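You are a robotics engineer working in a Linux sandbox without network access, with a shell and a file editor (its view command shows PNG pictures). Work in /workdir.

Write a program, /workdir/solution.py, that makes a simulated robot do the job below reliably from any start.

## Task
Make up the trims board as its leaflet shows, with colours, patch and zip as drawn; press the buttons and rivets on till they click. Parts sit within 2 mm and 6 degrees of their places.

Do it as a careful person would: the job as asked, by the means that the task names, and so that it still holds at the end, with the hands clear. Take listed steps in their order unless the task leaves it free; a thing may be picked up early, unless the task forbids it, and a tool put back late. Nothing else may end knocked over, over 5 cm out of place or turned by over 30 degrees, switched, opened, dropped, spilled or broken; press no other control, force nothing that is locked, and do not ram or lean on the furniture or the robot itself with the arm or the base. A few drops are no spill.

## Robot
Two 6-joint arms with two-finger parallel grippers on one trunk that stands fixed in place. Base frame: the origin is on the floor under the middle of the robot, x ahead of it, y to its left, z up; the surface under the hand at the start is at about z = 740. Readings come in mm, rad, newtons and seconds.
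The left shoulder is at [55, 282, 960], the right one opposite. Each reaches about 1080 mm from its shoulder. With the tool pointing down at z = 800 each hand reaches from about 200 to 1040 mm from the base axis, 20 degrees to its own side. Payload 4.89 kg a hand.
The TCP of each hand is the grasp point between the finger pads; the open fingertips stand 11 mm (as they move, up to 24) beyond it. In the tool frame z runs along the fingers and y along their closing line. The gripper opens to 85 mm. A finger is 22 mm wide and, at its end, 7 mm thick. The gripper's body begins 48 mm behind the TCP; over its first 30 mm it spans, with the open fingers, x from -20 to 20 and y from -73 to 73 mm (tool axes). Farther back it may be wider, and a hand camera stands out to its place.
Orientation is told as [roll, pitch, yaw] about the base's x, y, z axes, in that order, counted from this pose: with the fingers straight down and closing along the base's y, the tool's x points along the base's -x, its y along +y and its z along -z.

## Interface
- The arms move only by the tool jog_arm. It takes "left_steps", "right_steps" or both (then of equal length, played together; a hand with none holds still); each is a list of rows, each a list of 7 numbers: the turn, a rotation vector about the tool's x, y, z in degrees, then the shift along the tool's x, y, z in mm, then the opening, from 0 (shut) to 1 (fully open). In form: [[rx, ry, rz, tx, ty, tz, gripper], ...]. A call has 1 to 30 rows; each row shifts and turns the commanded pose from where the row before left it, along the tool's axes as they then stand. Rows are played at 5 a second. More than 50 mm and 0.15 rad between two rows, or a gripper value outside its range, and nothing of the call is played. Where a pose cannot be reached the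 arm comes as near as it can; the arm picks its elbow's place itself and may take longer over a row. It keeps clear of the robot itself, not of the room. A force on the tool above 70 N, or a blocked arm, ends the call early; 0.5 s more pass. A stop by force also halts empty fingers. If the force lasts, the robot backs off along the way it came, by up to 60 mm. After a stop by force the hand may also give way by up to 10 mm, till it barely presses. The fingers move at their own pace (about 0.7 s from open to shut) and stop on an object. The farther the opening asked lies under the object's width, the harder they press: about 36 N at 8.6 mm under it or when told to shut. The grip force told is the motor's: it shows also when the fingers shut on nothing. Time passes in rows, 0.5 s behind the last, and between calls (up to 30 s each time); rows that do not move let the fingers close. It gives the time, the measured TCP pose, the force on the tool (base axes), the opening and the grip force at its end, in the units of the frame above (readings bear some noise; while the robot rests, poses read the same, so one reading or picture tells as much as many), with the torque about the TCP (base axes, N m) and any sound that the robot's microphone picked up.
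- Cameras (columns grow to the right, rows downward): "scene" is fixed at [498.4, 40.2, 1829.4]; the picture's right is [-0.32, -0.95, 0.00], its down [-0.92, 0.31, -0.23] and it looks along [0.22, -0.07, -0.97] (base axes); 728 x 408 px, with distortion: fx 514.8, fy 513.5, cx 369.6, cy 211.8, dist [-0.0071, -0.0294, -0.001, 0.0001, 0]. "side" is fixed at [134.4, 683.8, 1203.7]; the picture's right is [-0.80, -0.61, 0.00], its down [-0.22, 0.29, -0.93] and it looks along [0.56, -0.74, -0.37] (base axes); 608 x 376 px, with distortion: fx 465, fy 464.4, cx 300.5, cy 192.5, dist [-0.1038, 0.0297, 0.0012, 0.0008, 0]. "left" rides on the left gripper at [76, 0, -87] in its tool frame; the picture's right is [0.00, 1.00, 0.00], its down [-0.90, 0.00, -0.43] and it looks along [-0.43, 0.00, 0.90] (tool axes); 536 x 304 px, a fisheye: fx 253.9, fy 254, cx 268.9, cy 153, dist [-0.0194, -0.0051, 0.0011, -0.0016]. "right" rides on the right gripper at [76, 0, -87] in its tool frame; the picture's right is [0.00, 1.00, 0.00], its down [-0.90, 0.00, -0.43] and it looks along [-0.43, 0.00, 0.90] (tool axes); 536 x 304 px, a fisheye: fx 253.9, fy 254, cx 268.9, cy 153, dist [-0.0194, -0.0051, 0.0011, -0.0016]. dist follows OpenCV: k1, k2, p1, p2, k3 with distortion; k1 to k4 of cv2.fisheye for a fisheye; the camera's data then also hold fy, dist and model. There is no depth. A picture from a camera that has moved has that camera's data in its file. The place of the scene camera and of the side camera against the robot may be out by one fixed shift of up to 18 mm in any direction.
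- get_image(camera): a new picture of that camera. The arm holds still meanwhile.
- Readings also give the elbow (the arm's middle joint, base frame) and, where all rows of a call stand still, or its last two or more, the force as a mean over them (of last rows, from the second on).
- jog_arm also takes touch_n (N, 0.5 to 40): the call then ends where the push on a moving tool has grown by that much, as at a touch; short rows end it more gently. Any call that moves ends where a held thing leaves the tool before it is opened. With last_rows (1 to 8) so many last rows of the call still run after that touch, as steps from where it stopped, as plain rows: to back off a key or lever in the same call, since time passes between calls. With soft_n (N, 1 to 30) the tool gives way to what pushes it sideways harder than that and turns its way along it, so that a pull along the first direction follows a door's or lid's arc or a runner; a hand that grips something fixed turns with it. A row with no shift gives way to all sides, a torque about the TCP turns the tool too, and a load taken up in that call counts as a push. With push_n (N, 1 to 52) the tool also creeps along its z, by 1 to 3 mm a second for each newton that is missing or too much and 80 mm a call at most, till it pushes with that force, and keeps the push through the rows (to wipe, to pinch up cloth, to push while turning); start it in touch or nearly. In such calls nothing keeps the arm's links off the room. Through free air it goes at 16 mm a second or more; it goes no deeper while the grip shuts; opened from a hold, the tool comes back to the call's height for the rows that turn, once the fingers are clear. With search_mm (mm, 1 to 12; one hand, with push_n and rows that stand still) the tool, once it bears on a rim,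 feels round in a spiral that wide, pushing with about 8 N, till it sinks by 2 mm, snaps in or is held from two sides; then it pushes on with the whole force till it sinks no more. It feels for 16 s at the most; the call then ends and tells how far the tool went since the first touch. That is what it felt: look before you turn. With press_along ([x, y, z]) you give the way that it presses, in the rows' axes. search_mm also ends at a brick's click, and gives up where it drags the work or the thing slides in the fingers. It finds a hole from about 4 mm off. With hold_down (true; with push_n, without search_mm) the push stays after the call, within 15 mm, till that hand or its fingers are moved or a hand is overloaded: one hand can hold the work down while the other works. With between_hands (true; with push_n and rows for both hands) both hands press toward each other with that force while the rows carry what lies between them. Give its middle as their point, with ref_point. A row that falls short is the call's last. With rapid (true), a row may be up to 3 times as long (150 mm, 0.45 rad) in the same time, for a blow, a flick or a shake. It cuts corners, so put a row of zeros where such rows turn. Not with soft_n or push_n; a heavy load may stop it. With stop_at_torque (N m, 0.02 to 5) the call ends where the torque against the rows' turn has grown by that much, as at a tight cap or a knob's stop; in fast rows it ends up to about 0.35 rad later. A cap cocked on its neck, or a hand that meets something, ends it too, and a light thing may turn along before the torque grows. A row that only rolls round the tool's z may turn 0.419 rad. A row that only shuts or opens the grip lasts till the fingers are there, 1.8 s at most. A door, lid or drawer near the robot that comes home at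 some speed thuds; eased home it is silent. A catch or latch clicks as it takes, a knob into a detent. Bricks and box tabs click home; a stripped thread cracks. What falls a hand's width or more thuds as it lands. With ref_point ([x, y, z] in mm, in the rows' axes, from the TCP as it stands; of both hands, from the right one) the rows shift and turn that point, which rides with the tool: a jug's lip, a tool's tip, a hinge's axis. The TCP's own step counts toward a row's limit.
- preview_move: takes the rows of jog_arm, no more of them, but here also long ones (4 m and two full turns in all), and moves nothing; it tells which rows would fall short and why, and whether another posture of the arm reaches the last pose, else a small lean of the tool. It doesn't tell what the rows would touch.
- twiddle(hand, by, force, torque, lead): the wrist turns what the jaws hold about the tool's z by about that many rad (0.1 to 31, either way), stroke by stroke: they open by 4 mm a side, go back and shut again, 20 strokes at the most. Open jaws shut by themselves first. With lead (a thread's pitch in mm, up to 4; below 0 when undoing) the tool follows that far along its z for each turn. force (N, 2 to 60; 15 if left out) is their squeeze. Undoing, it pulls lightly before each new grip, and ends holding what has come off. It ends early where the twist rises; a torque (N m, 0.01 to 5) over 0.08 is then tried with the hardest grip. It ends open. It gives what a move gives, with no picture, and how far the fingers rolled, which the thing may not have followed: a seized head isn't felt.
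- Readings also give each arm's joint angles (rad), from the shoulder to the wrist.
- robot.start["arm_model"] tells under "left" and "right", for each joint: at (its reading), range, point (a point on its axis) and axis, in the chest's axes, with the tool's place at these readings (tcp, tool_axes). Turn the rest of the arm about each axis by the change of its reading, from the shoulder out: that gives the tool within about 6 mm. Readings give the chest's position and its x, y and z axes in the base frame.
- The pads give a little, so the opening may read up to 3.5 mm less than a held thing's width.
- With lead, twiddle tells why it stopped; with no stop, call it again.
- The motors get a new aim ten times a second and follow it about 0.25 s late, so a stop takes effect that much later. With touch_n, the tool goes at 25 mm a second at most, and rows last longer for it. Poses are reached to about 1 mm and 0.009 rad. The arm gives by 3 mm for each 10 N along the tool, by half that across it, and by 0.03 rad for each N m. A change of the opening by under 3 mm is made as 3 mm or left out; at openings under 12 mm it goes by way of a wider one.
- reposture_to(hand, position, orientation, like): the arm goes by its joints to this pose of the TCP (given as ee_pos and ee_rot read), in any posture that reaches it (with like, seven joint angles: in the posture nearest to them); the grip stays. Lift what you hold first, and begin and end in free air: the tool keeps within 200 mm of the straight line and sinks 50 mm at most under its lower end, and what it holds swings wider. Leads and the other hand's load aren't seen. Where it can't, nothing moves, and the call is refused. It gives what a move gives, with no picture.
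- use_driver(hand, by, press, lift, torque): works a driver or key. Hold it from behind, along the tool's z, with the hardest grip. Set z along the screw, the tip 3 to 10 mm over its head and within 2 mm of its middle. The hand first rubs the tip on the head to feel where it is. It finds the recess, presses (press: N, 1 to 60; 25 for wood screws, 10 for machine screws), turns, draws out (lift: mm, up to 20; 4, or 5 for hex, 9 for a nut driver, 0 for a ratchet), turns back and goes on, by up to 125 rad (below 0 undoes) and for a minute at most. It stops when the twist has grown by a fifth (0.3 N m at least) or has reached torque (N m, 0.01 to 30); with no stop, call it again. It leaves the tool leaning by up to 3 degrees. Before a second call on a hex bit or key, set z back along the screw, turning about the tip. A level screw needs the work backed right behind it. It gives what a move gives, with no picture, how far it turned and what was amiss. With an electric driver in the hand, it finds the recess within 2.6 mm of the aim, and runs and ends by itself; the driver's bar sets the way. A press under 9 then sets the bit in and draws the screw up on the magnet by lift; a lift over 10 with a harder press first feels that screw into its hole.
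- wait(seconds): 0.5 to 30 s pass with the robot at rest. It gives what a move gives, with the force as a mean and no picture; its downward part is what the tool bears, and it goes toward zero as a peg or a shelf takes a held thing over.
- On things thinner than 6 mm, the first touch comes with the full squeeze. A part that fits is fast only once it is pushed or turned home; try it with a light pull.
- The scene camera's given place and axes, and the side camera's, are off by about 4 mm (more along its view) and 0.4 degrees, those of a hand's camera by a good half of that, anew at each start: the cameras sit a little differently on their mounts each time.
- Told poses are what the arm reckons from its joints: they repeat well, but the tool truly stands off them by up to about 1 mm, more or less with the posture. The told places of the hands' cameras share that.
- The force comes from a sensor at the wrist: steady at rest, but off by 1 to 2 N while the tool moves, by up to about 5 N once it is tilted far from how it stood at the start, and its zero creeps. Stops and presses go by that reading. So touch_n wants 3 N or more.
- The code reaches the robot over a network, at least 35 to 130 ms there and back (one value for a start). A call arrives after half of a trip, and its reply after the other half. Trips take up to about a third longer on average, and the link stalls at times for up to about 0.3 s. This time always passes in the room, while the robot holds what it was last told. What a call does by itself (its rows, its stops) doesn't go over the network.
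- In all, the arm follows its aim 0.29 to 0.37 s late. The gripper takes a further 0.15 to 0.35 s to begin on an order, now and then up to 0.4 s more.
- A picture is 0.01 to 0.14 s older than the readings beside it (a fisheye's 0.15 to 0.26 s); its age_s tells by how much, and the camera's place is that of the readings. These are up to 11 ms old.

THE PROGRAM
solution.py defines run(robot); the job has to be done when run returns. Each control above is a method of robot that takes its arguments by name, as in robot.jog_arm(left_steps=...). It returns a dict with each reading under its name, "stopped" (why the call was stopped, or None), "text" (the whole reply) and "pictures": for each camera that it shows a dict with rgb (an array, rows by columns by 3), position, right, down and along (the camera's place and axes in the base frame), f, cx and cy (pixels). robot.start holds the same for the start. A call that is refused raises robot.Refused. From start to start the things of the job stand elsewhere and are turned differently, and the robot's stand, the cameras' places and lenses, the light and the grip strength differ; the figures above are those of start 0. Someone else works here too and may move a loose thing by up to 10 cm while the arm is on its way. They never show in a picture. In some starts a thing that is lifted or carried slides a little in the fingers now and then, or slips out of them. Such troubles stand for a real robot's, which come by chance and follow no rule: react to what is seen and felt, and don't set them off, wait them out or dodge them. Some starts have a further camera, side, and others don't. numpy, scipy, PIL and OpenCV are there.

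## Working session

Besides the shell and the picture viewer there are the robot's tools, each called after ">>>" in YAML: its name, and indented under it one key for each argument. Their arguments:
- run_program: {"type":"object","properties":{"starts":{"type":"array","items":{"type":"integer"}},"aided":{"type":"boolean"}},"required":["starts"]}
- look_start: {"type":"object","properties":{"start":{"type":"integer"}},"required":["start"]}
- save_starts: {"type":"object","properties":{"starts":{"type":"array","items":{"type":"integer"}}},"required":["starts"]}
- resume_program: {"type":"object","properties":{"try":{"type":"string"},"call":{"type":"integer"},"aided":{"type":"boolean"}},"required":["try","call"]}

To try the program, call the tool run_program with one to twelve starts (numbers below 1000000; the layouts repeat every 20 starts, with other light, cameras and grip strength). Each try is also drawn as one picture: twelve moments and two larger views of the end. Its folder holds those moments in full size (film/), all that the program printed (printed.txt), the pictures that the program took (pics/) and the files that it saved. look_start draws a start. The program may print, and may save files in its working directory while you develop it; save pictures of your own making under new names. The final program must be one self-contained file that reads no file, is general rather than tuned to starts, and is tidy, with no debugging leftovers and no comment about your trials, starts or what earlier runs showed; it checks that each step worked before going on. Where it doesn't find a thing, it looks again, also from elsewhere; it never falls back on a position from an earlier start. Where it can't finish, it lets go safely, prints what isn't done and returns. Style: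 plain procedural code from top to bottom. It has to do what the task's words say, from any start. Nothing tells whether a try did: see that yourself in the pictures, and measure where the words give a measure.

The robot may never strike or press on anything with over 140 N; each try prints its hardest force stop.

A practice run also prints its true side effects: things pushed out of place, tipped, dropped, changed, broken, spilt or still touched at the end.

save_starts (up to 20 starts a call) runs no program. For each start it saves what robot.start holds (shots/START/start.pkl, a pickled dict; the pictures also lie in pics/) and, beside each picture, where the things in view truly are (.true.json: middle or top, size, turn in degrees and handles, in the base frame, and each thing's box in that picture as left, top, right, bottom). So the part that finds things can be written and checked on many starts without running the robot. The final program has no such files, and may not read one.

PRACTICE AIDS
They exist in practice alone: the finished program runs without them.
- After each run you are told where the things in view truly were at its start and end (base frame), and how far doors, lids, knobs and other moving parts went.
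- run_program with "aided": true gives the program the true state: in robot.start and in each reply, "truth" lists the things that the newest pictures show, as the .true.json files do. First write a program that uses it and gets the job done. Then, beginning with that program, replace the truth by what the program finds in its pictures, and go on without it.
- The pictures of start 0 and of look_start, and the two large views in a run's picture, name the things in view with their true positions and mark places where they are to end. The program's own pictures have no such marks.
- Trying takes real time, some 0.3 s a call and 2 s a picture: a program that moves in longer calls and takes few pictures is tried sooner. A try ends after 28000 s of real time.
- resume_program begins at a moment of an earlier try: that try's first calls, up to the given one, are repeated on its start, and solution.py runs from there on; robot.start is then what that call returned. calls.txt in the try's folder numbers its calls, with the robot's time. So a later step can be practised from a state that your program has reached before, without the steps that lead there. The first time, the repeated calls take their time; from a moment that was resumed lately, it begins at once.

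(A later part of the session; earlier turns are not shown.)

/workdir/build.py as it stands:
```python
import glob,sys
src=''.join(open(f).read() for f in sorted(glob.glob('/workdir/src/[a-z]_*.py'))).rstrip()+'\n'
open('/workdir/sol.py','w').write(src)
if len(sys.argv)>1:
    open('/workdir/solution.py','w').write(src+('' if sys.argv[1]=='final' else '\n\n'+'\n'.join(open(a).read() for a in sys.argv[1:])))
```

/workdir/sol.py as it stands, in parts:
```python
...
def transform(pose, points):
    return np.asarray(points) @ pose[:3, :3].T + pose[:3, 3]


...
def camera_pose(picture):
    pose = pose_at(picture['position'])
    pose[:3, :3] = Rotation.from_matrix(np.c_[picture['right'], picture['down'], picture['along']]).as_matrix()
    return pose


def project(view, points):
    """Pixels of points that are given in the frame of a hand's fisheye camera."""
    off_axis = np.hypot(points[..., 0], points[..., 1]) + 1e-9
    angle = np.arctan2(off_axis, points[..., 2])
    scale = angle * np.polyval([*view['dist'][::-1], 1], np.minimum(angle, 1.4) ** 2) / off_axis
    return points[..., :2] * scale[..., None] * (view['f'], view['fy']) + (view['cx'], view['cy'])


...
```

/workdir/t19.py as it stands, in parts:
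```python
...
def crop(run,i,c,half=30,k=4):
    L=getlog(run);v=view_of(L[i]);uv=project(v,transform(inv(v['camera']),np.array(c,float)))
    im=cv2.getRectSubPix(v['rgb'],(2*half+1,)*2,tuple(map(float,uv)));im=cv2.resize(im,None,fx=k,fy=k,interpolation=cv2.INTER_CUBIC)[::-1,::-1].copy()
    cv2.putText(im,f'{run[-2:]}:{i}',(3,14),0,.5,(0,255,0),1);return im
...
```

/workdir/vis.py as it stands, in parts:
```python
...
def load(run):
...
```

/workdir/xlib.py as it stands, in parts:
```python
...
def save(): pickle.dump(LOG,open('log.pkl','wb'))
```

>>> run_program:
  starts: [110,111,112,113,114,115,116,117,118,119]

```text
start 110: the program ran to its end; ended at 782 s after 426 calls; force stops 0; side effects: none; picture: runs/026_start110/film.png
truly, at the start (base frame, mm): trims board middle [598.0, 40.0, 761.0], turned -2.0 degrees; sample spool middle [535.0, -265.0, 755.0], turned 95.0 degrees; sample spool middle [708.0, -203.0, 775.0], turned -111.0 degrees; sample spool middle [605.0, -124.0, 755.0], turned 173.0 degrees; waist patch middle [579.0, 246.0, 758.0], turned -91.0 degrees; zip card middle [641.0, -266.0, 761.0], turned -96.0 degrees; tack button middle [674.0, 269.0, 761.0], turned -91.0 degrees; tack button middle [677.0, 369.0, 761.0], turned -91.0 degrees; tack button middle [673.0, 219.0, 761.0], turned -91.0 degrees; tack button middle [675.0, 319.0, 761.0], turned -91.0 degrees; patch rivet middle [582.0, 371.0, 759.0], turned -91.0 degrees; patch rivet middle [581.0, 326.0, 759.0], turned -91.0 degrees; button board middle [620.0, 295.0, 749.0], turned -91.0 degrees; tension bar leaflet middle [904.0, 245.0, 873.0], turned -90.0 degrees; spool board middle [686.0, -271.0, 750.0], turned -96.0 degrees; trims board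 leaflet middle [911.0, -208.0, 873.0], turned -90.0 degrees
truly, at the end (base frame, mm): trims board middle [599.0, 40.0, 761.0], turned -2.0 degrees; sample spool middle [503.0, 100.0, 781.0], turned -98.0 degrees; sample spool middle [561.0, 98.0, 781.0], turned 18.0 degrees; sample spool middle [618.0, 97.0, 781.0], turned -24.0 degrees; waist patch middle [684.0, -7.0, 755.0], turned -2.0 degrees; zip card middle [559.0, 40.0, 758.0], turned -2.0 degrees; tack button middle [492.0, -14.0, 759.0], turned 127.0 degrees; tack button middle [534.0, -16.0, 759.0], turned 126.0 degrees; tack button middle [576.0, -17.0, 759.0], turned 127.0 degrees; tack button middle [618.0, -19.0, 759.0], turned -140.0 degrees; patch rivet middle [658.0, -7.0, 761.0], turned -124.0 degrees; patch rivet middle [710.0, -8.0, 761.0], turned -103.0 degrees; button board middle [620.0, 295.0, 749.0], turned -91.0 degrees; spool board middle [686.0, -271.0, 750.0], turned -96.0 degrees
Looking again: the right hand lost its part.
The trims board is made up.

start 111: the program ran to its end; ended at 706 s after 390 calls; force stops 0; side effects: none; picture: runs/026_start111/film.png
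truly, at the start (base frame, mm): trims board middle [693.0, 31.0, 761.0], turned -112.0 degrees; sample spool middle [583.0, -273.0, 755.0], turned -90.0 degrees; sample spool middle [586.0, -167.0, 755.0], turned -94.0 degrees; sample spool middle [820.0, -356.0, 775.0], turned -162.0 degrees; waist patch middle [646.0, 287.0, 758.0], turned -89.0 degrees; zip card middle [687.0, -271.0, 761.0], turned -87.0 degrees; tack button middle [740.0, 313.0, 761.0], turned -89.0 degrees; tack button middle [739.0, 413.0, 761.0], turned -89.0 degrees; tack button middle [741.0, 263.0, 761.0], turned -89.0 degrees; tack button middle [739.0, 363.0, 761.0], turned -89.0 degrees; patch rivet middle [644.0, 412.0, 759.0], turned -89.0 degrees; patch rivet middle [644.0, 367.0, 759.0], turned -89.0 degrees; button board middle [685.0, 337.0, 749.0], turned -89.0 degrees; spool board middle [732.0, -268.0, 750.0], turned -87.0 degrees
truly, at the end (base frame, mm): trims board middle [693.0, 31.0, 761.0], turned -112.0 degrees; sample spool middle [783.0, 100.0, 781.0], turned 122.0 degrees; sample spool middle [761.0, 47.0, 781.0], turned 162.0 degrees; sample spool middle [740.0, -7.0, 781.0], turned 147.0 degrees; waist patch middle [619.0, -34.0, 755.0], turned -112.0 degrees; zip card middle [706.0, 69.0, 758.0], turned -112.0 degrees; tack button middle [679.0, 150.0, 759.0], turned 0.0 degrees; tack button middle [663.0, 111.0, 759.0], turned 19.0 degrees; tack button middle [648.0, 72.0, 759.0], turned 20.0 degrees; tack button middle [632.0, 33.0, 759.0], turned 130.0 degrees; patch rivet middle [609.0, -57.0, 761.0], turned 149.0 degrees; patch rivet middle [629.0, -9.0, 761.0], turned 129.0 degrees; button board middle [685.0, 337.0, 749.0], turned -89.0 degrees;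 spool board middle [732.0, -268.0, 750.0], turned -87.0 degrees
The trims board is made up.

start 112: the program ran to its end; ended at 692 s after 385 calls; force stops 0; side effects: none; picture: runs/026_start112/film.png
truly, at the start (base frame, mm): trims board middle [806.0, -17.0, 761.0], turned 87.0 degrees; sample spool middle [921.0, -430.0, 755.0], turned 6.0 degrees; sample spool middle [861.0, -214.0, 775.0], turned -84.0 degrees; sample spool middle [726.0, -296.0, 775.0], turned 83.0 degrees; waist patch middle [722.0, 221.0, 758.0], turned -101.0 degrees; zip card middle [773.0, -289.0, 761.0], turned -84.0 degrees; tack button middle [820.0, 226.0, 761.0], turned -101.0 degrees; tack button middle [840.0, 324.0, 761.0], turned -101.0 degrees; tack button middle [810.0, 177.0, 761.0], turned -101.0 degrees; tack button middle [830.0, 275.0, 761.0], turned -101.0 degrees; patch rivet middle [747.0, 343.0, 759.0], turned -101.0 degrees; patch rivet middle [738.0, 299.0, 759.0], turned -101.0 degrees; button board middle [771.0, 262.0, 749.0], turned -101.0 degrees; spool board middle [818.0, -284.0, 750.0], turned -84.0 degrees; trims board leaflet middle [1051.0, -245.0, 873.0], turned -90.0 degrees; tension bar leaflet middle [1054.0, 195.0, 873.0], turned -90.0 degrees
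truly, at the end (base frame, mm): trims board middle [806.0, -17.0, 761.0], turned 87.0 degrees; sample spool middle [744.0, -112.0, 781.0], turned -133.0 degrees; sample spool middle [748.0, -54.0, 781.0], turned 133.0 degrees; sample spool middle [750.0, 4.0, 781.0], turned -140.0 degrees; waist patch middle [856.0, 68.0, 755.0], turned 87.0 degrees; zip card middle [806.0, -58.0, 758.0], turned 87.0 degrees; tack button middle [859.0, -125.0, 759.0], turned -154.0 degrees; tack button middle [861.0, -83.0, 759.0], turned -4.0 degrees; tack button middle [863.0, -41.0, 759.0], turned -155.0 degrees; tack button middle [865.0, 1.0, 759.0], turned -43.0 degrees; patch rivet middle [854.0, 42.0, 761.0], turned -54.0 degrees; patch rivet middle [857.0, 94.0, 761.0], turned -45.0 degrees
The trims board is made up.

start 113: the program ran to its end; ended at 706 s after 372 calls; force stops 0; side effects: none; picture: runs/026_start113/film.png
truly, at the start (base frame, mm): trims board middle [562.0, 74.0, 761.0], turned -23.0 degrees; sample spool middle [701.0, -313.0, 775.0], turned 164.0 degrees; sample spool middle [623.0, -111.0, 755.0], turned 3.0 degrees; sample spool middle [569.0, -129.0, 767.0], turned -25.0 degrees; waist patch middle [615.0, 300.0, 758.0], turned -84.0 degrees; zip card middle [568.0, -254.0, 761.0], turned -88.0 degrees; tack button middle [707.0, 335.0, 761.0], turned -84.0 degrees; tack button middle [696.0, 434.0, 761.0], turned -84.0 degrees; tack button middle [712.0, 285.0, 761.0], turned -84.0 degrees; tack button middle [702.0, 384.0, 761.0], turned -84.0 degrees; patch rivet middle [602.0, 424.0, 759.0], turned -84.0 degrees; patch rivet middle [607.0, 379.0, 759.0], turned -84.0 degrees; button board middle [650.0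, 354.0, 749.0], turned -84.0 degrees; spool board middle [613.0, -252.0, 750.0], turned -88.0 degrees; tension bar leaflet middle [904.0, 295.0, 873.0], turned -90.0 degrees; trims board leaflet middle [909.0, -150.0, 873.0], turned -91.0 degrees
truly, at the end (base frame, mm): trims board middle [563.0, 74.0, 761.0], turned -23.0 degrees; sample spool middle [495.0, 165.0, 781.0], turned -80.0 degrees; sample spool middle [548.0, 143.0, 781.0], turned 179.0 degrees; sample spool middle [602.0, 120.0, 781.0], turned 1.0 degrees; waist patch middle [624.0, -2.0, 755.0], turned -23.0 degrees; zip card middle [525.0, 88.0, 758.0], turned -23.0 degrees; tack button middle [443.0, 62.0, 759.0], turned 114.0 degrees; tack button middle [482.0, 46.0, 759.0], turned 113.0 degrees; tack button middle [520.0, 29.0, 759.0], turned 114.0 degrees; tack button middle [559.0, 13.0, 759.0], turned -136.0 degrees; patch rivet middle [649.0, -12.0, 761.0], turned -116.0 degrees; patch rivet middle [601.0, 9.0, 761.0], turned -137.0 degrees; button board middle [650.0, 354.0, 749.0], turned -84.0 degrees; spool board middle [613.0, -252.0, 750.0], turned -88.0 degrees
The trims board is made up.

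start 114: the program ran to its end; ended at 1330 s after 672 calls; force stops 0; side effects: none; picture: runs/026_start114/film.png
truly, at the start (base frame, mm): trims board middle [677.0, -30.0, 761.0], turned -178.0 degrees; sample spool middle [824.0, -338.0, 775.0], turned 175.0 degrees; sample spool middle [636.0, -165.0, 755.0], turned -178.0 degrees; sample spool middle [766.0, -450.0, 755.0], turned 9.0 degrees; waist patch middle [666.0, 207.0, 758.0], turned -98.0 degrees; zip card middle [685.0, -300.0, 761.0], turned -90.0 degrees; tack button middle [764.0, 218.0, 761.0], turned -98.0 degrees; tack button middle [778.0, 317.0, 761.0], turned -98.0 degrees; tack button middle [756.0, 168.0, 761.0], turned -98.0 degrees; tack button middle [771.0, 267.0, 761.0], turned -98.0 degrees; patch rivet middle [684.0, 331.0, 759.0], turned -98.0 degrees; patch rivet middle [678.0, 286.0, 759.0], turned -98.0 degrees; spool board middle [730.0, -300.0, 750.0], turned -90.0 degrees; trims board leaflet middle [954.0, -245.0, 873.0], turned -90.0 degrees; button board middle [713.0, 251.0, 749.0], turned -98.0 degrees; tension bar leaflet middle [954.0, 195.0, 873.0], turned -90.0 degrees
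truly, at the end (base frame, mm): trims board middle [678.0, -31.0, 761.0], turned -178.0 degrees; sample spool middle [824.0, -338.0, 775.0], turned 175.0 degrees; sample spool middle [636.0, -165.0, 755.0], turned -178.0 degrees; sample spool middle [766.0, -450.0, 755.0], turned 9.0 degrees; waist patch middle [590.0, 11.0, 755.0], turned -178.0 degrees; zip card middle [717.0, -27.0, 758.0], turned -178.0 degrees; tack button middle [780.0, 31.0, 759.0], turned -77.0 degrees; tack button middle [738.0, 30.0, 759.0], turned -57.0 degrees; tack button middle [701.0, 34.0, 763.0], turned 25.0 degrees; tack button middle [771.0, 267.0, 761.0], turned -98.0 degrees; patch rivet middle [563.0, 10.0, 761.0], turned 96.0 degrees; patch rivet middle [615.0, 12.0, 761.0], turned -27.0 degrees; spool board middle [730.0, -300.0, 750.0], turned -90.0 degrees; button board middle [713.0, 251.0, 749.0], turned -98.0 degrees
Looking again: the right hand lost its part.
Looking again: the right hand lost its part.
Looking again: the left hand lost its part.
Looking again: the left hand lost its part.
Looking again: the black button does not show in its place.
Looking again: the black button stands too high.
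Looking again: the black button does not show in its place.
Looking again: the black button did not click.
Looking again: the black button stands too high.
Looking again: the black button stands too high.
Looking again: the black button did not click.
Stopped: the black button could not be put on.
Not done: black button, red button, yellow spool, white spool, green spool

start 115: the program ran to its end; ended at 693 s after 397 calls; force stops 0; side effects: none; picture: runs/026_start115/film.png
truly, at the start (base frame, mm): trims board middle [727.0, -65.0, 761.0], turned 170.0 degrees; sample spool middle [838.0, -441.0, 775.0], turned 135.0 degrees; sample spool middle [752.0, -203.0, 755.0], turned -172.0 degrees; sample spool middle [645.0, -371.0, 755.0], turned -85.0 degrees; waist patch middle [730.0, 139.0, 758.0], turned -94.0 degrees; zip card middle [735.0, -350.0, 761.0], turned -90.0 degrees; tack button middle [826.0, 158.0, 761.0], turned -94.0 degrees; tack button middle [833.0, 258.0, 761.0], turned -94.0 degrees; tack button middle [823.0, 108.0, 761.0], turned -94.0 degrees; tack button middle [830.0, 208.0, 761.0], turned -94.0 degrees; patch rivet middle [739.0, 264.0, 759.0], turned -94.0 degrees; patch rivet middle [735.0, 219.0, 759.0], turned -94.0 degrees; button board middle [773.0, 187.0, 749.0], turned -94.0 degrees; spool board middle [780.0, -350.0, 750.0], turned -90.0 degrees; tension bar leaflet middle [1004.0, 145.0, 873.0], turned -90.0 degrees
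truly, at the end (base frame, mm): trims board middle [728.0, -66.0, 761.0], turned 171.0 degrees; sample spool middle [814.0, -138.0, 781.0], turned 107.0 degrees; sample spool middle [757.0, -128.0, 781.0], turned -2.0 degrees; sample spool middle [700.0, -119.0, 781.0], turned 58.0 degrees; waist patch middle [650.0, -7.0, 755.0], turned 171.0 degrees; zip card middle [767.0, -70.0, 758.0], turned 170.0 degrees; tack button middle [841.0, -26.0, 759.0], turned -84.0 degrees; tack button middle [799.0, -19.0, 759.0], turned -63.0 degrees; tack button middle [758.0, -12.0, 759.0], turned -63.0 degrees; tack button middle [716.0, -5.0, 759.0], turned -64.0 degrees; patch rivet middle [624.0, -3.0, 761.0], turned 22.0 degrees; patch rivet middle [675.0, -11.0, 761.0], turned 36.0 degrees; spool board middle [780.0, -350.0, 750.0], turned -90.0 degrees
The trims board is made up.

start 116: the program ran to its end; ended at 700 s after 380 calls; force stops 0; side effects: none; picture: runs/026_start116/film.png
truly, at the start (base frame, mm): trims board middle [660.0, -22.0, 761.0], turned -107.0 degrees; sample spool middle [587.0, -302.0, 755.0], turned -85.0 degrees; sample spool middle [733.0, -292.0, 775.0], turned -50.0 degrees; sample spool middle [820.0, -305.0, 775.0], turned 18.0 degrees; waist patch middle [665.0, 224.0, 758.0], turned -87.0 degrees; zip card middle [679.0, -306.0, 761.0], turned -85.0 degrees; tack button middle [758.0, 254.0, 761.0], turned -87.0 degrees; tack button middle [753.0, 354.0, 761.0], turned -87.0 degrees; tack button middle [761.0, 204.0, 761.0], turned -87.0 degrees; tack button middle [756.0, 304.0, 761.0], turned -87.0 degrees; patch rivet middle [658.0, 349.0, 759.0], turned -87.0 degrees; patch rivet middle [660.0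, 304.0, 759.0], turned -87.0 degrees; button board middle [702.0, 276.0, 749.0], turned -87.0 degrees; spool board middle [724.0, -302.0, 750.0], turned -85.0 degrees; tension bar leaflet middle [954.0, 195.0, 873.0], turned -90.0 degrees; trims board leaflet middle [954.0, -245.0, 873.0], turned -90.0 degrees
truly, at the end (base frame, mm): trims board middle [660.0, -22.0, 761.0], turned -107.0 degrees; sample spool middle [743.0, 54.0, 781.0], turned -85.0 degrees; sample spool middle [726.0, -1.0, 781.0], turned -27.0 degrees; sample spool middle [709.0, -56.0, 781.0], turned -29.0 degrees; waist patch middle [592.0, -92.0, 755.0], turned -107.0 degrees; zip card middle [669.0, 16.0, 758.0], turned -107.0 degrees; tack button middle [635.0, 95.0, 759.0], turned 7.0 degrees; tack button middle [623.0, 55.0, 759.0], turned 26.0 degrees; tack button middle [611.0, 15.0, 759.0], turned 27.0 degrees; tack button middle [598.0, -25.0, 759.0], turned 136.0 degrees; patch rivet middle [599.0, -67.0, 761.0], turned 136.0 degrees; patch rivet middle [583.0, -117.0, 761.0], turned 156.0 degrees; button board middle [702.0, 276.0, 749.0], turned -87.0 degrees; spool board middle [724.0, -302.0, 750.0], turned -85.0 degrees
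The trims board is made up.

start 117: the program ran to its end; ended at 1015 s after 568 calls; force stops 0; side effects: none; picture: runs/026_start117/film.png
truly, at the start (base frame, mm): trims board middle [803.0, 32.0, 761.0], turned -166.0 degrees; sample spool middle [879.0, -396.0, 755.0], turned 165.0 degrees; sample spool middle [949.0, -112.0, 755.0], turned -4.0 degrees; sample spool middle [898.0, -223.0, 775.0], turned 131.0 degrees; waist patch middle [778.0, 254.0, 758.0], turned -100.0 degrees; zip card middle [799.0, -237.0, 761.0], turned -99.0 degrees; tack button middle [876.0, 263.0, 761.0], turned -100.0 degrees; tack button middle [893.0, 361.0, 761.0], turned -100.0 degrees; tack button middle [868.0, 213.0, 761.0], turned -100.0 degrees; tack button middle [885.0, 312.0, 761.0], turned -100.0 degrees; patch rivet middle [799.0, 377.0, 759.0], turned -100.0 degrees; patch rivet middle [792.0, 332.0, 759.0], turned -100.0 degrees; spool board middle [844.0, -244.0, 750.0], turned -99.0 degrees; button board middle [826.0, 296.0, 749.0], turned -100.0 degrees
truly, at the end (base frame, mm): trims board middle [803.0, 32.0, 761.0], turned -166.0 degrees; sample spool middle [912.0, 2.0, 781.0], turned 75.0 degrees; sample spool middle [856.0, -14.0, 781.0], turned 180.0 degrees; sample spool middle [800.0, -28.0, 781.0], turned 16.0 degrees; waist patch middle [708.0, 54.0, 755.0], turned -166.0 degrees; zip card middle [841.0, 44.0, 758.0], turned -166.0 degrees; tack button middle [891.0, 114.0, 759.0], turned -66.0 degrees; tack button middle [850.0, 104.0, 759.0], turned -45.0 degrees; tack button middle [809.0, 93.0, 759.0], turned -45.0 degrees; tack button middle [769.0, 83.0, 759.0], turned -46.0 degrees; patch rivet middle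 [683.0, 48.0, 761.0], turned 83.0 degrees; patch rivet middle [733.0, 61.0, 761.0], turned 44.0 degrees
Looking again: the yellow spool does not go on.
Looking again: the yellow spool does not go on.
The trims board is made up.

start 118: the program ran to its end; ended at 673 s after 386 calls; force stops 0; side effects: none; picture: runs/026_start118/film.png
truly, at the start (base frame, mm): trims board middle [649.0, -64.0, 761.0], turned -99.0 degrees; sample spool middle [591.0, -364.0, 755.0], turned 96.0 degrees; sample spool middle [772.0, -223.0, 755.0], turned -175.0 degrees; sample spool middle [770.0, -460.0, 775.0], turned 76.0 degrees; waist patch middle [625.0, 161.0, 758.0], turned -97.0 degrees; zip card middle [682.0, -370.0, 761.0], turned -87.0 degrees; tack button middle [723.0, 174.0, 761.0], turned -97.0 degrees; tack button middle [735.0, 273.0, 761.0], turned -97.0 degrees; tack button middle [716.0, 124.0, 761.0], turned -97.0 degrees; tack button middle [729.0, 224.0, 761.0], turned -97.0 degrees; patch rivet middle [640.0, 285.0, 759.0], turned -97.0 degrees; patch rivet middle [635.0, 240.0, 759.0], turned -97.0 degrees; spool board middle [726.0, -368.0, 750.0], turned -87.0 degrees; button board middle [671.0, 206.0, 749.0], turned -97.0 degrees; trims board leaflet middle [954.0, -314.0, 873.0], turned -90.0 degrees
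truly, at the end (base frame, mm): trims board middle [650.0, -64.0, 761.0], turned -98.0 degrees; sample spool middle [721.0, 24.0, 781.0], turned -50.0 degrees; sample spool middle [712.0, -32.0, 781.0], turned 130.0 degrees; sample spool middle [704.0, -90.0, 781.0], turned 27.0 degrees; waist patch middle [593.0, -143.0, 755.0], turned -99.0 degrees; zip card middle [654.0, -24.0, 758.0], turned -98.0 degrees; tack button middle [608.0, 48.0, 759.0], turned 4.0 degrees; tack button middle [602.0, 7.0, 759.0], turned 25.0 degrees; tack button middle [596.0, -35.0, 759.0], turned 24.0 degrees; tack button middle [590.0, -76.0, 759.0], turned 134.0 degrees; patch rivet middle [589.0, -169.0, 761.0], turned 154.0 degrees; patch rivet middle [597.0, -118.0, 761.0], turned 134.0 degrees; spool board middle [726.0, -368.0, 750.0], turned -87.0 degrees; button board middle [671.0, 206.0, 749.0], turned -97.0 degrees
The trims board is made up.

start 119: the program ran to its end; ended at 714 s after 408 calls; force stops 0; side effects: none; picture: runs/026_start119/film.png
truly, at the start (base frame, mm): trims board middle [670.0, -35.0, 761.0], turned 87.0 degrees; sample spool middle [586.0, -351.0, 755.0], turned -86.0 degrees; sample spool middle [585.0, -232.0, 755.0], turned -95.0 degrees; sample spool middle [781.0, -305.0, 775.0], turned -93.0 degrees; waist patch middle [661.0, 205.0, 758.0], turned -71.0 degrees; zip card middle [686.0, -301.0, 761.0], turned -93.0 degrees; tack button middle [743.0, 259.0, 761.0], turned -71.0 degrees; tack button middle [711.0, 354.0, 761.0], turned -71.0 degrees; tack button middle [759.0, 212.0, 761.0], turned -71.0 degrees; tack button middle [727.0, 307.0, 761.0], turned -71.0 degrees; patch rivet middle [621.0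, 324.0, 759.0], turned -71.0 degrees; patch rivet middle [636.0, 281.0, 759.0], turned -71.0 degrees; button board middle [683.0, 266.0, 749.0], turned -71.0 degrees; spool board middle [731.0, -303.0, 750.0], turned -93.0 degrees; trims board leaflet middle [961.0, -266.0, 873.0], turned -90.0 degrees
truly, at the end (base frame, mm): trims board middle [670.0, -35.0, 761.0], turned 87.0 degrees; sample spool middle [608.0, -129.0, 781.0], turned -25.0 degrees; sample spool middle [611.0, -71.0, 781.0], turned -35.0 degrees; sample spool middle [615.0, -13.0, 781.0], turned 54.0 degrees; waist patch middle [720.0, 49.0, 755.0], turned 87.0 degrees; zip card middle [670.0, -74.0, 758.0], turned 87.0 degrees; tack button middle [722.0, -143.0, 759.0], turned -130.0 degrees; tack button middle [724.0, -101.0, 759.0], turned -126.0 degrees; tack button middle [727.0, -59.0, 759.0], turned -125.0 degrees; tack button middle [729.0, -17.0, 759.0], turned -25.0 degrees; patch rivet middle [719.0, 24.0, 761.0], turned -26.0 degrees; patch rivet middle [722.0, 75.0, 761.0], turned -15.0 degrees; button board middle [683.0, 265.0, 749.0], turned -71.0 degrees; spool board middle [731.0, -303.0, 750.0], turned -93.0 degrees
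The trims board is made up.
```

```bash
cd /workdir && cat show.py; ls runs/026_start114/pics/*.png | xargs -n1 basename | tr '\n' ' ' | sed 's/.png//g'; cat runs/026_start114/pics/002_left.json | head -c 600; cat harness.py | head -80
```

```text
from lg import *
# usage: show.py cols half k run:i,i ...
ims=[];lab=[];cols,half,k=map(int,sys.argv[1:4])
for a in sys.argv[4:]:
    run,idx=a.split(':');L=getlog(run.replace('_','_start'))
    for i in map(int,idx.split(',')):
        e=L[i];v=view_of(e);n=e['name']
        v['rgb']=(255*(v['rgb']/255)**.75).astype(np.uint8)
        if half==0: ims.append(cv2.resize(v['rgb'][::-1,::-1],None,fx=k,fy=k));lab.append(f'{run} {i}');continue
        est=destination(n) if 'check_place' in e['stack'] else places[n] if n in places else v['tool']@e['state']['load'][1]
        ims.append(draw(v,n,est,half,k));lab.append(f'{run} {i}')
mont(ims,cols,1,'v/a.png',lab)
000_left 000_right 000_scene 000_side 002_left 004_right 010_right 012_right 015_right 020_left 022_left 025_left 027_left 030_left 035_right 037_right 040_right 045_right 054_right 057_right 059_right 062_right 064_right 066_right 072_left 074_left 079_right 082_right 084_right 089_right 097_right 099_right 102_right 104_right 106_right 108_right 111_right 115_left 117_left 120_left 122_left 127_right 129_right 131_right 136_right 153_right 155_right 157_right 162_right 170_right 174_right 181_right 186_left 190_left 199_left 202_left 210_left 213_left 217_left 226_left 228_left 230_left 232_left 234_left 239_right 241_right 246_left 248_left 250_left 254_left 262_left 265_left 271_left 281_left 284_left 286_left 288_left 292_left 300_left 303_left 309_left 319_left 322_left 326_left 334_left 337_left 343_left 353_left 356_left 360_left 367_left 370_left 377_left 387_left 390_left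 394_left 403_left 405_left 407_left 409_left 411_left 415_right 417_right 422_left 424_left 426_left 430_left 438_left 442_left 448_left 451_left 453_left 455_left 457_left 459_left 461_left 463_left 467_right 469_right 472_right 474_right 478_left 480_left 482_left 486_left 494_left 497_left 503_left 509_left 511_left 515_right 518_right 522_left 524_left 526_left 530_left 538_left 541_left 547_left 550_left 552_left 554_left 556_left 558_left 562_right 564_right 569_left 571_left 573_left 577_left 584_left 587_left 594_left 609_left 611_left 613_left 621_left 623_left 625_left 627_left 631_right 634_right 636_right 638_right 642_left 644_left 646_left 650_left 658_left 661_left 667_left 673_left 675_left 679_right 681_right 686_left 688_left 690_left 694_left 701_left 704_left 710_left {"position": [644.3, 249.3, 1130.2], "right": [0.0009, 1.0, -0.001], "down": [0.903, -0.0004, 0.4296], "along": [0.4296, -0.0013, -0.903], "f": 253.9, "cx": 268.9, "cy": 153.0, "fy": 254.0, "dist": [-0.0194, -0.0051, 0.0011, -0.0016], "model": "fisheye", "age_s": 0.246}# ======================= development harness =======================
import pickle, time, traceback, sys
np.set_printoptions(suppress=True, precision=1, linewidth=200)
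LOG=[]; H={'truth':{}, 't':0, 'stack':[]}
TN={'board':'trims board','zip':'zip card','patch':'waist patch','rivet':'patch rivet','button':'tack button','spool':'sample spool'}
OUT=open('dev.txt','w')
def say(*a): print('%6.1f'%H['t'],*a,file=OUT,flush=True)
def wrap(n,after=None,before=None):
    f=globals()[n]
    def g(*a,**k):
        H['stack'].append(n)
        try:
            b=before(*a,**k) if before else None
            r=f(*a,**k)
        except Trouble as e:
            if not getattr(e,'said',0) and str(e)!='practice': say('TROUBLE',n,e,'pic',len(LOG)-1);e.said=1
            raise
        finally: H['stack'].pop()
        if after: after(r,b,*a,**k)
        return r
    globals()[n]=g
class Spy:
    def __init__(s,r): s.r=r;s.start=r.start;s.Refused=r.Refused
    def get_image(s,**k):
        r=s.r.get_image(**k);H['now']=r.get('truth') or []
        for t in H['now']:
            key=(t['name'],tuple(t['centre']))
            held=[st['pose']@st['load'][1] for st in hands.values() if st['load']]
            if not any(k[0]==key[0] and norm(np.subtract(k[1],key[1]))<2.5 for k in H['truth']) and not any(norm(p[:3,3]-key[1])<25 for p in held):
                H['truth'][key]=t
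                if H.get('go') and t['name'] in TN.values(): say('   new place',t['name'],t['centre'],t['yaw'],t['tilt'])
        return r
    def jog_arm(s,**k):
        r=s.r.jog_arm(**k);H['t']=r['t']
        t=[l[:100] for l in r['text'].split('\n') if not l.startswith(('t:','left_','right_','chest','left joints','right joints','taken','stops so'))]
        t=[l[:60] for l in t if not l.startswith('heard') and not('as much as' in l and H['stack'][-2] in('set_down','thread_on','pick'))]
        if t: say('   ',H['stack'][-2:],t)
        return r
def a_prepare(v,b,hand,p):
    st=hands[hand];LOG.append(dict(pic={k:x for k,x in p.items() if k!='rgb'},png=cv2.imencode('.png',p['rgb'])[1],hand=hand,state={k:st[k] for k in('mount','cast','pose','gap','load','shoulder')},places=dict(places),fitted=set(fitted),truth=H.get('now'),stack=list(H['stack']),name=H.get('name'),t=H['t'],area=room.get('area'),trays=room.get('trays')))
def tr(name,pose):
    c=[t for t in H.get('now',[]) if t['name']==TN[KIND[name]]]
    if not c: return ''
    t=min(c,key=lambda t:norm(t['centre']-pose[:3,3]));return f"true-est {t['centre']-pose[:3,3]} z {t['centre'][2]} tilt {t['tilt']}"
def a_measure(r,b,views,name,*a,**k): H['share']=r[1];H['meas']=r[0];H['max']=max(H.get('max',0),r[1])
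def b_fit(name,*a,**k): H['name']=name;H['go']=1;say('==',name)
def a_load(r,b,hand,view):
    n,h=hands[hand]['load'];d=inv(b)@h
    if norm(d[:3,3])>2 or H['max']<.5:say('  load pic',len(LOG)-1,'slip',d[:3,3],turn_between(np.eye(4),d),'sh %.2f'%H['max'],tr(n,view['tool']@h))
def a_board(r,b,views):
    if not r or H['share']<.85 or norm(places['board'][:2,3]-b[:2,3])>2.2: say('  board',r,places['board'][:2,3]-b[:2,3],'%.2f'%turn_between(b,places['board'])[2],'sh %.2f'%H['share'])
def a_thread(r,b,hand,name,seat,*a,**k):
    if not r or norm(hands[hand]['pose'][:2,3]-seat[:2,3])>1: say('  thread',r,'err',hands[hand]['pose'][:3,3]-seat[:3,3],turn_between(seat,hands[hand]['pose']),'F',push(hand))
def a_check(r,b,hand,name,*a,**k):
    if H['share']<(.52 if KIND[name] in HEAD else .7): say('  check pic',len(LOG)-1,(H['meas'][:3,3]-destination(name)[:3,3])@hands[hand]['pose'][:3,:3],turn_between(destination(name),H['meas']),'sh %.2f'%H['share'],tr(name,destination(name)))
def a_approach(r,b,name,*a): say('  approach pic',len(LOG)-1,r[0],attitude(r[0],r[2]).round(),tr(name,places[name]))
def a_move(r,b,hand,goal,*a,**k):
    if H['stack'][-1:]==['press_home'] and 'gap' not in k and push(hand)[2]>32: say('    press z %.1f'%hands[hand]['pose'][2,3],'F',push(hand))
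def a_survey(r,b,names,*a,**k):
    o=[]
    for n in names:
        if n not in places: o.append(n+' MISSING');continue
        c=[t for t in H['truth'].values() if t['name']==TN[KIND[n]]]
        e=min([norm(t['centre']-places[n][:3,3]-(0,0,{'board':7,'zip':3}.get(n,0))) for t in c],default=0)
        if e>3:o.append(f'{n} off {e:.0f}')
    if o: say('survey pic',len(LOG)-1,o)
wrap('prepare',a_prepare);wrap('measure',a_measure);wrap('settle',a_measure);wrap('fit',None,b_fit);wrap('measure_load',a_load,lambda h,v:(H.update(max=0),hands[h]['load'][1])[1]);wrap('measure_board',a_board,lambda v:places['board'])
wrap('thread_on',a_thread);wrap('check_place',a_check);wrap('approach',a_approach);wrap('move',a_move);wrap('survey',a_survey)
wrap('set_gap',lambda r,b,h,g:say('  gap',hands[h]['gap'],'tip z %.1f'%hand_corners(hands[h]['pose'],hands[h]['gap'])[:,2].min(),'F',push(h)) if H['stack'][-1:]==['pick'] and (push(h)[2]>3 or abs(hands[h]['gap']-2*HALF[KIND[H['name']]][1])>2) else None)
wrap('pick',None);wrap('calibrate',lambda r,b,h:say('calibrated',h,'%.2f'%H['share']) if H['share']<.95 else 0)
for n in('press_home','line_up','put_on','fetch','check_all','close_views','look_at_place'):wrap(n)
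wrap('slide_free',lambda r,b,n:say('  SLID',b[:3,3],places[n][:3,3]),lambda n:places[n])
wrap('set_down',lambda r,b,h:say('  set down',b,places[b][:3,3]),lambda h:hands[h]['load'][0])
wrap('is_seated',lambda r,b,v,n:None if r or H['share']<.3 else say('  NOT seated',n,'sh %.2f'%H['share'],'pic',len(LOG)-1))
wrap('find_nearby',lambda r,b,v,n:say('  nearby moved %.1f'%r,'pic',len(LOG)-1,tr(n,places[n]),'zz %.2f'%places[n][2,2]) if r>4 else None)
real_run=run
def run(robot):
    try: real_run(Spy(robot))
    except Exception: say(traceback.format_exc());print('CRASH')
    T=robot.get_image(camera='scene').get('truth') or []
```

```bash
cd /workdir && cat > crop.py <<'E'
# usage: crop.py run_dir x y z half k cols i,i,i   : crops of plain pictures round a base-frame point
import sys,json,glob,numpy as np,cv2
from PIL import Image,ImageDraw
import sol
d=sys.argv[1];p=np.array(sys.argv[2:5],float);half,k,cols=map(int,sys.argv[5:8]);ims=[]
for i in sys.argv[8].split(','):
    f=glob.glob(f'{d}/pics/{int(i):03d}_*.png')[0];j=json.load(open(f[:-4]+'.json'))
    u=sol.project(j,sol.transform(np.linalg.inv(sol.camera_pose(j)),p))
    a=np.array(Image.open(f).convert('RGB'));a=(255*(a/255)**.7).astype(np.uint8)
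    x,y=u.round().astype(int)
    im=Image.fromarray(a).crop((x-half,y-half,x+half,y+half)).resize((2*half*k,)*2,Image.BICUBIC)
    D=ImageDraw.Draw(im);D.text((2,2),i,fill=(255,255,0));c=(u-(x-half,y-half)+.5)*k;D.ellipse((c[0]-1,c[1]-1,c[0]+1,c[1]+1),fill=(0,255,0));ims.append(im)
s=2*half*k;W=Image.new('RGB',(s*cols,s*-(-len(ims)//cols)))
for i,im in enumerate(ims):W.paste(im,(s*(i%cols),s*(i//cols)))
W.save('v/a.png')
E
rm -f v/a.png; python3 crop.py runs/026_start114 696.5 28.5 756 40 2 8 403,405,407,409,411,422,424,426,430,438,442,448,451,453,455,457,459,478,480,482,486,494,497,503,509,511,522,524,526,530,538,541,547,550,552,554,569,571,573,577,584,587,594,609,611,613,621,623,642,644,646,650,658,661,667,686,688,690,694,701,704,710
```

```text
(no output)
```

View /workdir/v/a.png

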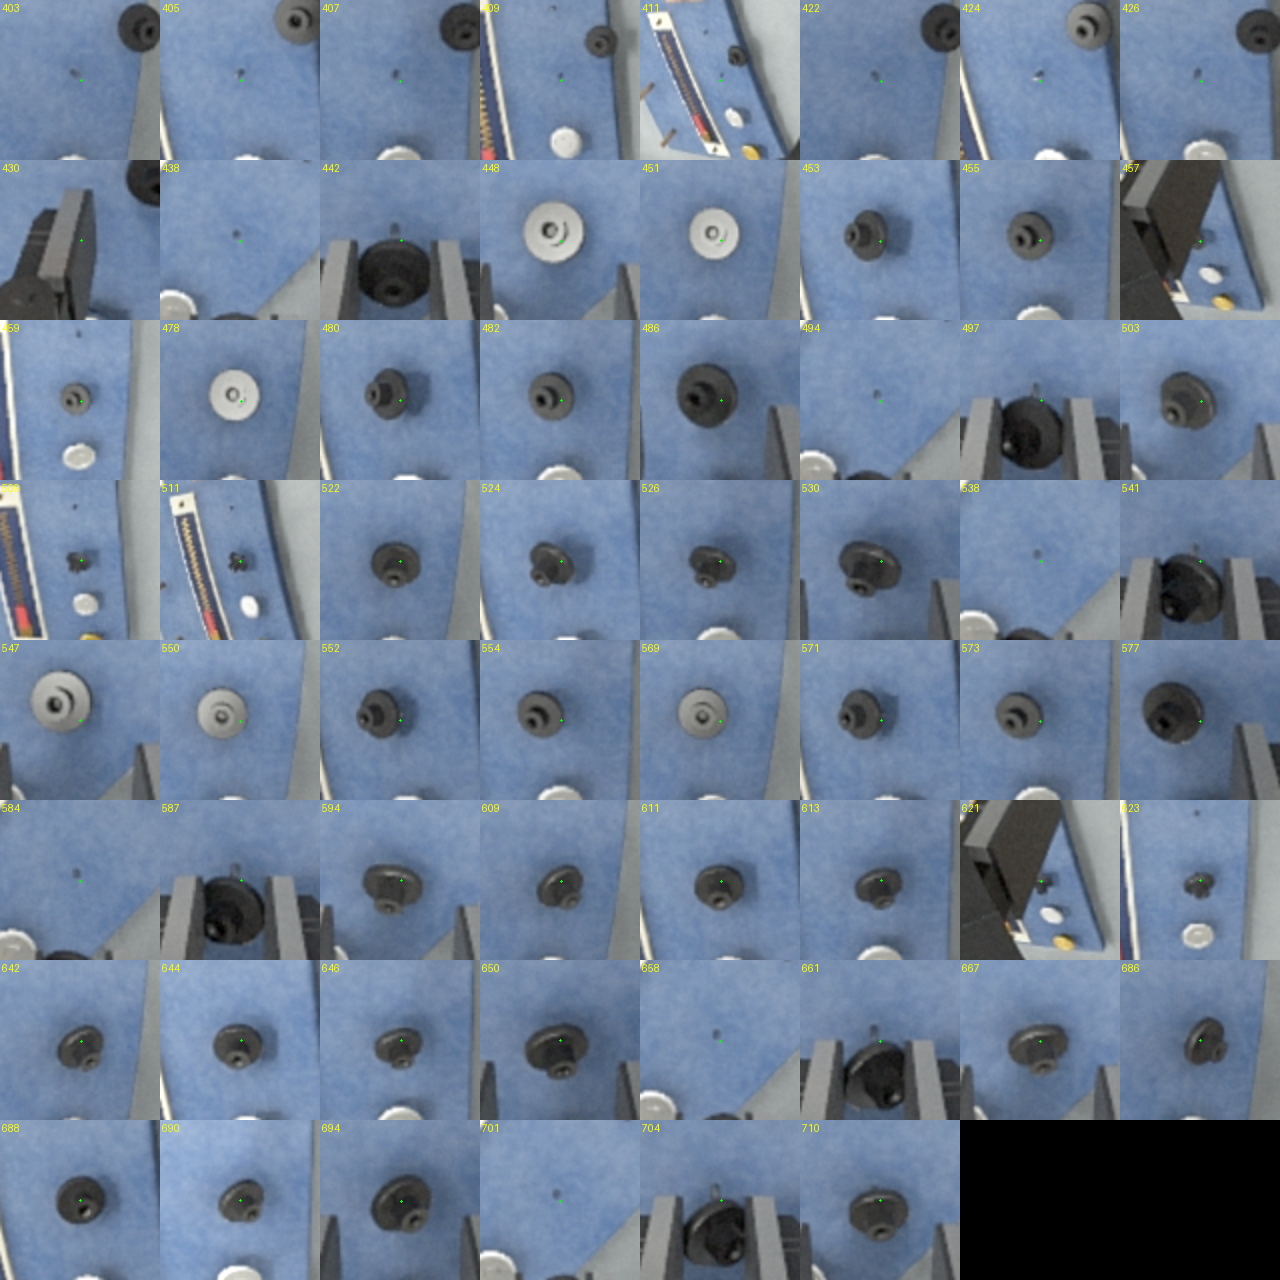

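```bash
cd /workdir && cp solution.py final_026.py && cp -r src src_026 && python3 build.py harness.py && ls runs/026_start117/pics/*.png | xargs -n1 basename | tr '\n' ' ' | sed 's/.png//g' | cut -c600-; cat rep.sh; cat lg.py; cat h_which.py h_drop.py
```

```text
t 361_right 369_right 374_right 381_right 384_right 400_left 402_left 404_left 406_left 409_left 413_right 415_right 417_right 419_right 421_right 424_right 432_right 437_right 454_right 457_right 479_left 481_left 483_left 485_left 487_left 489_left 491_left 495_right 497_right 500_right 502_right 506_left 508_left 510_left 516_right 523_right 526_right 533_right 536_right 541_right 555_right 558_right 566_right 569_right 576_right 579_right 582_right 589_right 593_right 600_right 604_left 606_left 608_left 610_left 612_left 614_left 616_left 618_left 620_left 
for d in runs/$1_*; do echo "--- $d"; python3 - $d <<'P'
import sys,re,numpy as np
for l in open(sys.argv[1]+'/dev.txt'):
    if '==' in l: cur=l.split('==')[1].strip();continue
    if 'new place' in l and 'trims' not in l or 'set down' in l: continue
    m=re.search(r'approach pic.*true-est \[(.*?)\]',l)
    if m:
        e=np.array(m[1].split(),float)-(0,0,2.5*(cur=='zip'))
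        if np.linalg.norm(e)<2: continue
    elif 'approach pic' in l: continue
    if 'press z' in l and float(re.findall(r'[-\d.]+',l)[-1])<45: continue
    if 'left the tool' in l: continue
    print(re.sub(' +',' ',l.rstrip())[:150],'<'+cur+'>' if 'cur' in dir() and 'END' not in l and 'RES' not in l else '')
P
done
import subprocess;subprocess.run(['python3','/workdir/build.py'])
import sol,glob,pickle,time,sys,os
from sol import *
from mont import mont
np.set_printoptions(suppress=True, precision=2, linewidth=200)
TN={'board':'trims board','zip':'zip card','patch':'waist patch','rivet':'patch rivet','button':'tack button','spool':'sample spool'}
def getlog(run): return pickle.load(open(f'/workdir/runs/{run}/log.pkl','rb'))
def view_of(e):
    hands[e['hand']]=dict(e['state']);places.clear();places.update(e['places']);fitted.clear();fitted.update(e['fitted']);room.update(area=e['area'],trays=e.get('trays') or [],failed=[])
    return prepare(e['hand'],dict(e['pic'],rgb=cv2.imdecode(e['png'],1)))
def draw(v,name,pose,half=None,k=4,pts=True):
    tc=inv(v['camera'])@pose;P,_=outline(name,inv(tc)[:3,3])[:2];uv=project(v,transform(tc,P))
    c=(uv.min(0)+uv.max(0))/2;half=half or int(abs(uv-c).max()+10);o=np.round(c).astype(int)-half
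    im=cv2.getRectSubPix(v['rgb'],(2*half+1,)*2,tuple(map(float,np.round(c))));im=cv2.resize(im,None,fx=k,fy=k,interpolation=cv2.INTER_CUBIC)
    if pts:
        for q in uv: cv2.circle(im,tuple(map(int,(q-o+.5)*k)),1,(0,255,0),-1)
        E=find_edges(v,name,tc,2)
        for q,f in zip(E[1],E[3]):
            if f: cv2.circle(im,tuple(map(int,(q-o+.5)*k)),1,(255,0,255),-1)
    return np.ascontiguousarray(im[::-1,::-1])
def true_of(e,name,near):
    c=[t for t in e['truth'] or [] if t['name']==TN[KIND[name]]]
    return min(c,key=lambda t:norm(t['centre']-near)) if c else None
DROP={n for n in LEAFLET if KIND[n] in HEAD}
_fit=fit
def fit(name,*a,**k):
    if KIND[name]!='spool': _fit(name,*a,**k)
# practice of recovery: the harness itself lets each chosen part go once on its way
_line_up=line_up;DROPPED=set()
def line_up(hand,name):
    if name in DROPPED or name not in DROP: return _line_up(hand,name)
    DROPPED.add(name);st=hands[hand];rng=np.random.default_rng(int(abs(st['pose'][0,3])*100))
    a=raised(hand,st['aim']);move(hand,a)
    d=(destination(name)[:3,3]-a[:3,3])*(1,1,0);f=rng.uniform(.05,.95)
    move(hand,within_reach(hand,nudged(a,d*max(0,f-40/norm(d)))))
    st['load']=None
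    move(hand,within_reach(hand,nudged(a,d*f+20*d/norm(d))),gap=open_gap(name),step=20,rest=3)
    say('  LET GO');raise Trouble('practice')
```

>>> run_program:
  starts: [114,117,101]
  aided: true

```text
start 114: the program ran to its end; ended at 810 s after 444 calls; force stops 0; side effects: none; picture: runs/027_start114/film.png
truly, at the start (base frame, mm): trims board middle [677.0, -30.0, 761.0], turned -178.0 degrees; sample spool middle [824.0, -338.0, 775.0], turned 175.0 degrees; sample spool middle [636.0, -165.0, 755.0], turned -178.0 degrees; sample spool middle [766.0, -450.0, 755.0], turned 9.0 degrees; waist patch middle [666.0, 207.0, 758.0], turned -98.0 degrees; zip card middle [685.0, -300.0, 761.0], turned -90.0 degrees; tack button middle [764.0, 218.0, 761.0], turned -98.0 degrees; tack button middle [778.0, 317.0, 761.0], turned -98.0 degrees; tack button middle [756.0, 168.0, 761.0], turned -98.0 degrees; tack button middle [771.0, 267.0, 761.0], turned -98.0 degrees; patch rivet middle [684.0, 331.0, 759.0], turned -98.0 degrees; patch rivet middle [678.0, 286.0, 759.0], turned -98.0 degrees; spool board middle [730.0, -300.0, 750.0], turned -90.0 degrees; trims board leaflet middle [954.0, -245.0, 873.0], turned -90.0 degrees; button board middle [713.0, 251.0, 749.0], turned -98.0 degrees; tension bar leaflet middle [954.0, 195.0, 873.0], turned -90.0 degrees
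truly, at the end (base frame, mm): trims board middle [675.0, -31.0, 761.0], turned -177.0 degrees; sample spool middle [776.0, -84.0, 781.0], turned 158.0 degrees; sample spool middle [717.0, -87.0, 781.0], turned -165.0 degrees; sample spool middle [659.0, -89.0, 781.0], turned -157.0 degrees; waist patch middle [586.0, 10.0, 755.0], turned -177.0 degrees; zip card middle [714.0, -28.0, 758.0], turned -177.0 degrees; tack button middle [777.0, 32.0, 759.0], turned -78.0 degrees; tack button middle [735.0, 30.0, 759.0], turned -56.0 degrees; tack button middle [693.0, 28.0, 759.0], turned -57.0 degrees; tack button middle [651.0, 26.0, 759.0], turned -56.0 degrees; patch rivet middle [560.0, 8.0, 761.0], turned 34.0 degrees; patch rivet middle [612.0, 11.0, 761.0], turned 34.0 degrees; spool board middle [730.0, -300.0, 750.0], turned -90.0 degrees; button board middle [713.0, 251.0, 749.0], turned -98.0 degrees
Looking again: the left hand lost its part.
The trims board is made up.

start 117: the program ran to its end; ended at 1501 s after 778 calls; force stops 0; side effects: none; picture: runs/027_start117/film.png
truly, at the start (base frame, mm): trims board middle [803.0, 32.0, 761.0], turned -166.0 degrees; sample spool middle [879.0, -396.0, 755.0], turned 165.0 degrees; sample spool middle [949.0, -112.0, 755.0], turned -4.0 degrees; sample spool middle [898.0, -223.0, 775.0], turned 131.0 degrees; waist patch middle [778.0, 254.0, 758.0], turned -100.0 degrees; zip card middle [799.0, -237.0, 761.0], turned -99.0 degrees; tack button middle [876.0, 263.0, 761.0], turned -100.0 degrees; tack button middle [893.0, 361.0, 761.0], turned -100.0 degrees; tack button middle [868.0, 213.0, 761.0], turned -100.0 degrees; tack button middle [885.0, 312.0, 761.0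], turned -100.0 degrees; patch rivet middle [799.0, 377.0, 759.0], turned -100.0 degrees; patch rivet middle [792.0, 332.0, 759.0], turned -100.0 degrees; spool board middle [844.0, -244.0, 750.0], turned -99.0 degrees; button board middle [826.0, 296.0, 749.0], turned -100.0 degrees
truly, at the end (base frame, mm): trims board middle [804.0, 32.0, 761.0], turned -166.0 degrees; sample spool middle [912.0, 1.0, 781.0], turned -178.0 degrees; sample spool middle [856.0, -13.0, 781.0], turned 171.0 degrees; sample spool middle [800.0, -27.0, 781.0], turned 15.0 degrees; waist patch middle [709.0, 54.0, 755.0], turned -166.0 degrees; zip card middle [842.0, 44.0, 758.0], turned -165.0 degrees; tack button middle [891.0, 114.0, 759.0], turned -66.0 degrees; tack button middle [850.0, 104.0, 759.0], turned -45.0 degrees; tack button middle [810.0, 93.0, 759.0], turned -46.0 degrees; tack button middle [769.0, 83.0, 759.0], turned -45.0 degrees; patch rivet middle [733.0, 61.0, 761.0], turned 45.0 degrees; patch rivet middle [683.0, 48.0, 761.0], turned 157.0 degrees
Looking again: the left hand lost its part.
Looking again: the left hand lost its part.
Looking again: the left hand lost its part.
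Looking again: the fingers missed the second rivet.
Looking again: the right hand lost its part.
Looking again: the yellow spool does not go on.
The trims board is made up.

start 101: the program ran to its end; ended at 872 s after 423 calls; force stops 0; side effects: none; picture: runs/027_start101/film.png
truly, at the start (base frame, mm): trims board middle [800.0, -133.0, 761.0], turned 152.0 degrees; sample spool middle [899.0, -493.0, 775.0], turned 139.0 degrees; sample spool middle [941.0, -368.0, 775.0], turned 141.0 degrees; sample spool middle [782.0, -450.0, 775.0], turned 46.0 degrees; waist patch middle [831.0, 107.0, 758.0], turned -91.0 degrees; zip card middle [832.0, -412.0, 761.0], turned -88.0 degrees; tack button middle [926.0, 130.0, 761.0], turned -91.0 degrees; tack button middle [928.0, 230.0, 761.0], turned -91.0 degrees; tack button middle [925.0, 80.0, 761.0], turned -91.0 degrees; tack button middle [927.0, 180.0, 761.0], turned -91.0 degrees; patch rivet middle [833.0, 232.0, 759.0], turned -91.0 degrees; patch rivet middle [832.0, 187.0, 759.0], turned -91.0 degrees; spool board middle [877.0, -411.0, 750.0], turned -88.0 degrees; button board middle [872.0, 156.0, 749.0], turned -91.0 degrees
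truly, at the end (base frame, mm): trims board middle [800.0, -135.0, 761.0], turned 153.0 degrees; sample spool middle [899.0, -493.0, 775.0], turned 139.0 degrees; sample spool middle [941.0, -368.0, 775.0], turned 141.0 degrees; sample spool middle [782.0, -450.0, 775.0], turned 46.0 degrees; waist patch middle [743.0, -55.0, 755.0], turned 153.0 degrees; zip card middle [836.0, -152.0, 758.0], turned 152.0 degrees; tack button middle [926.0, 130.0, 761.0], turned -91.0 degrees; tack button middle [928.0, 230.0, 761.0], turned -91.0 degrees; tack button middle [925.0, 80.0, 761.0], turned -91.0 degrees; tack button middle [927.0, 180.0, 761.0], turned -91.0 degrees; patch rivet middle [766.0, -67.0, 761.0], turned 21.0 degrees; patch rivet middle [722.0, -51.0, 760.0], turned 29.0 degrees
Looking again: the left hand lost its part.
Looking again: the second rivet does not show in its place.
Looking again: the second rivet did not click.
Looking again: the fingers missed the second rivet.
Looking again: the fingers missed the second rivet.
Looking again: the fingers missed the second rivet.
Looking again: the fingers missed the second rivet.
Looking again: the fingers missed the second rivet.
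Looking again: the fingers missed the second rivet.
Stopped: the second rivet could not be put on.
Not done: second rivet, gold button, silver button, black button, red button, yellow spool, white spool, green spool
```

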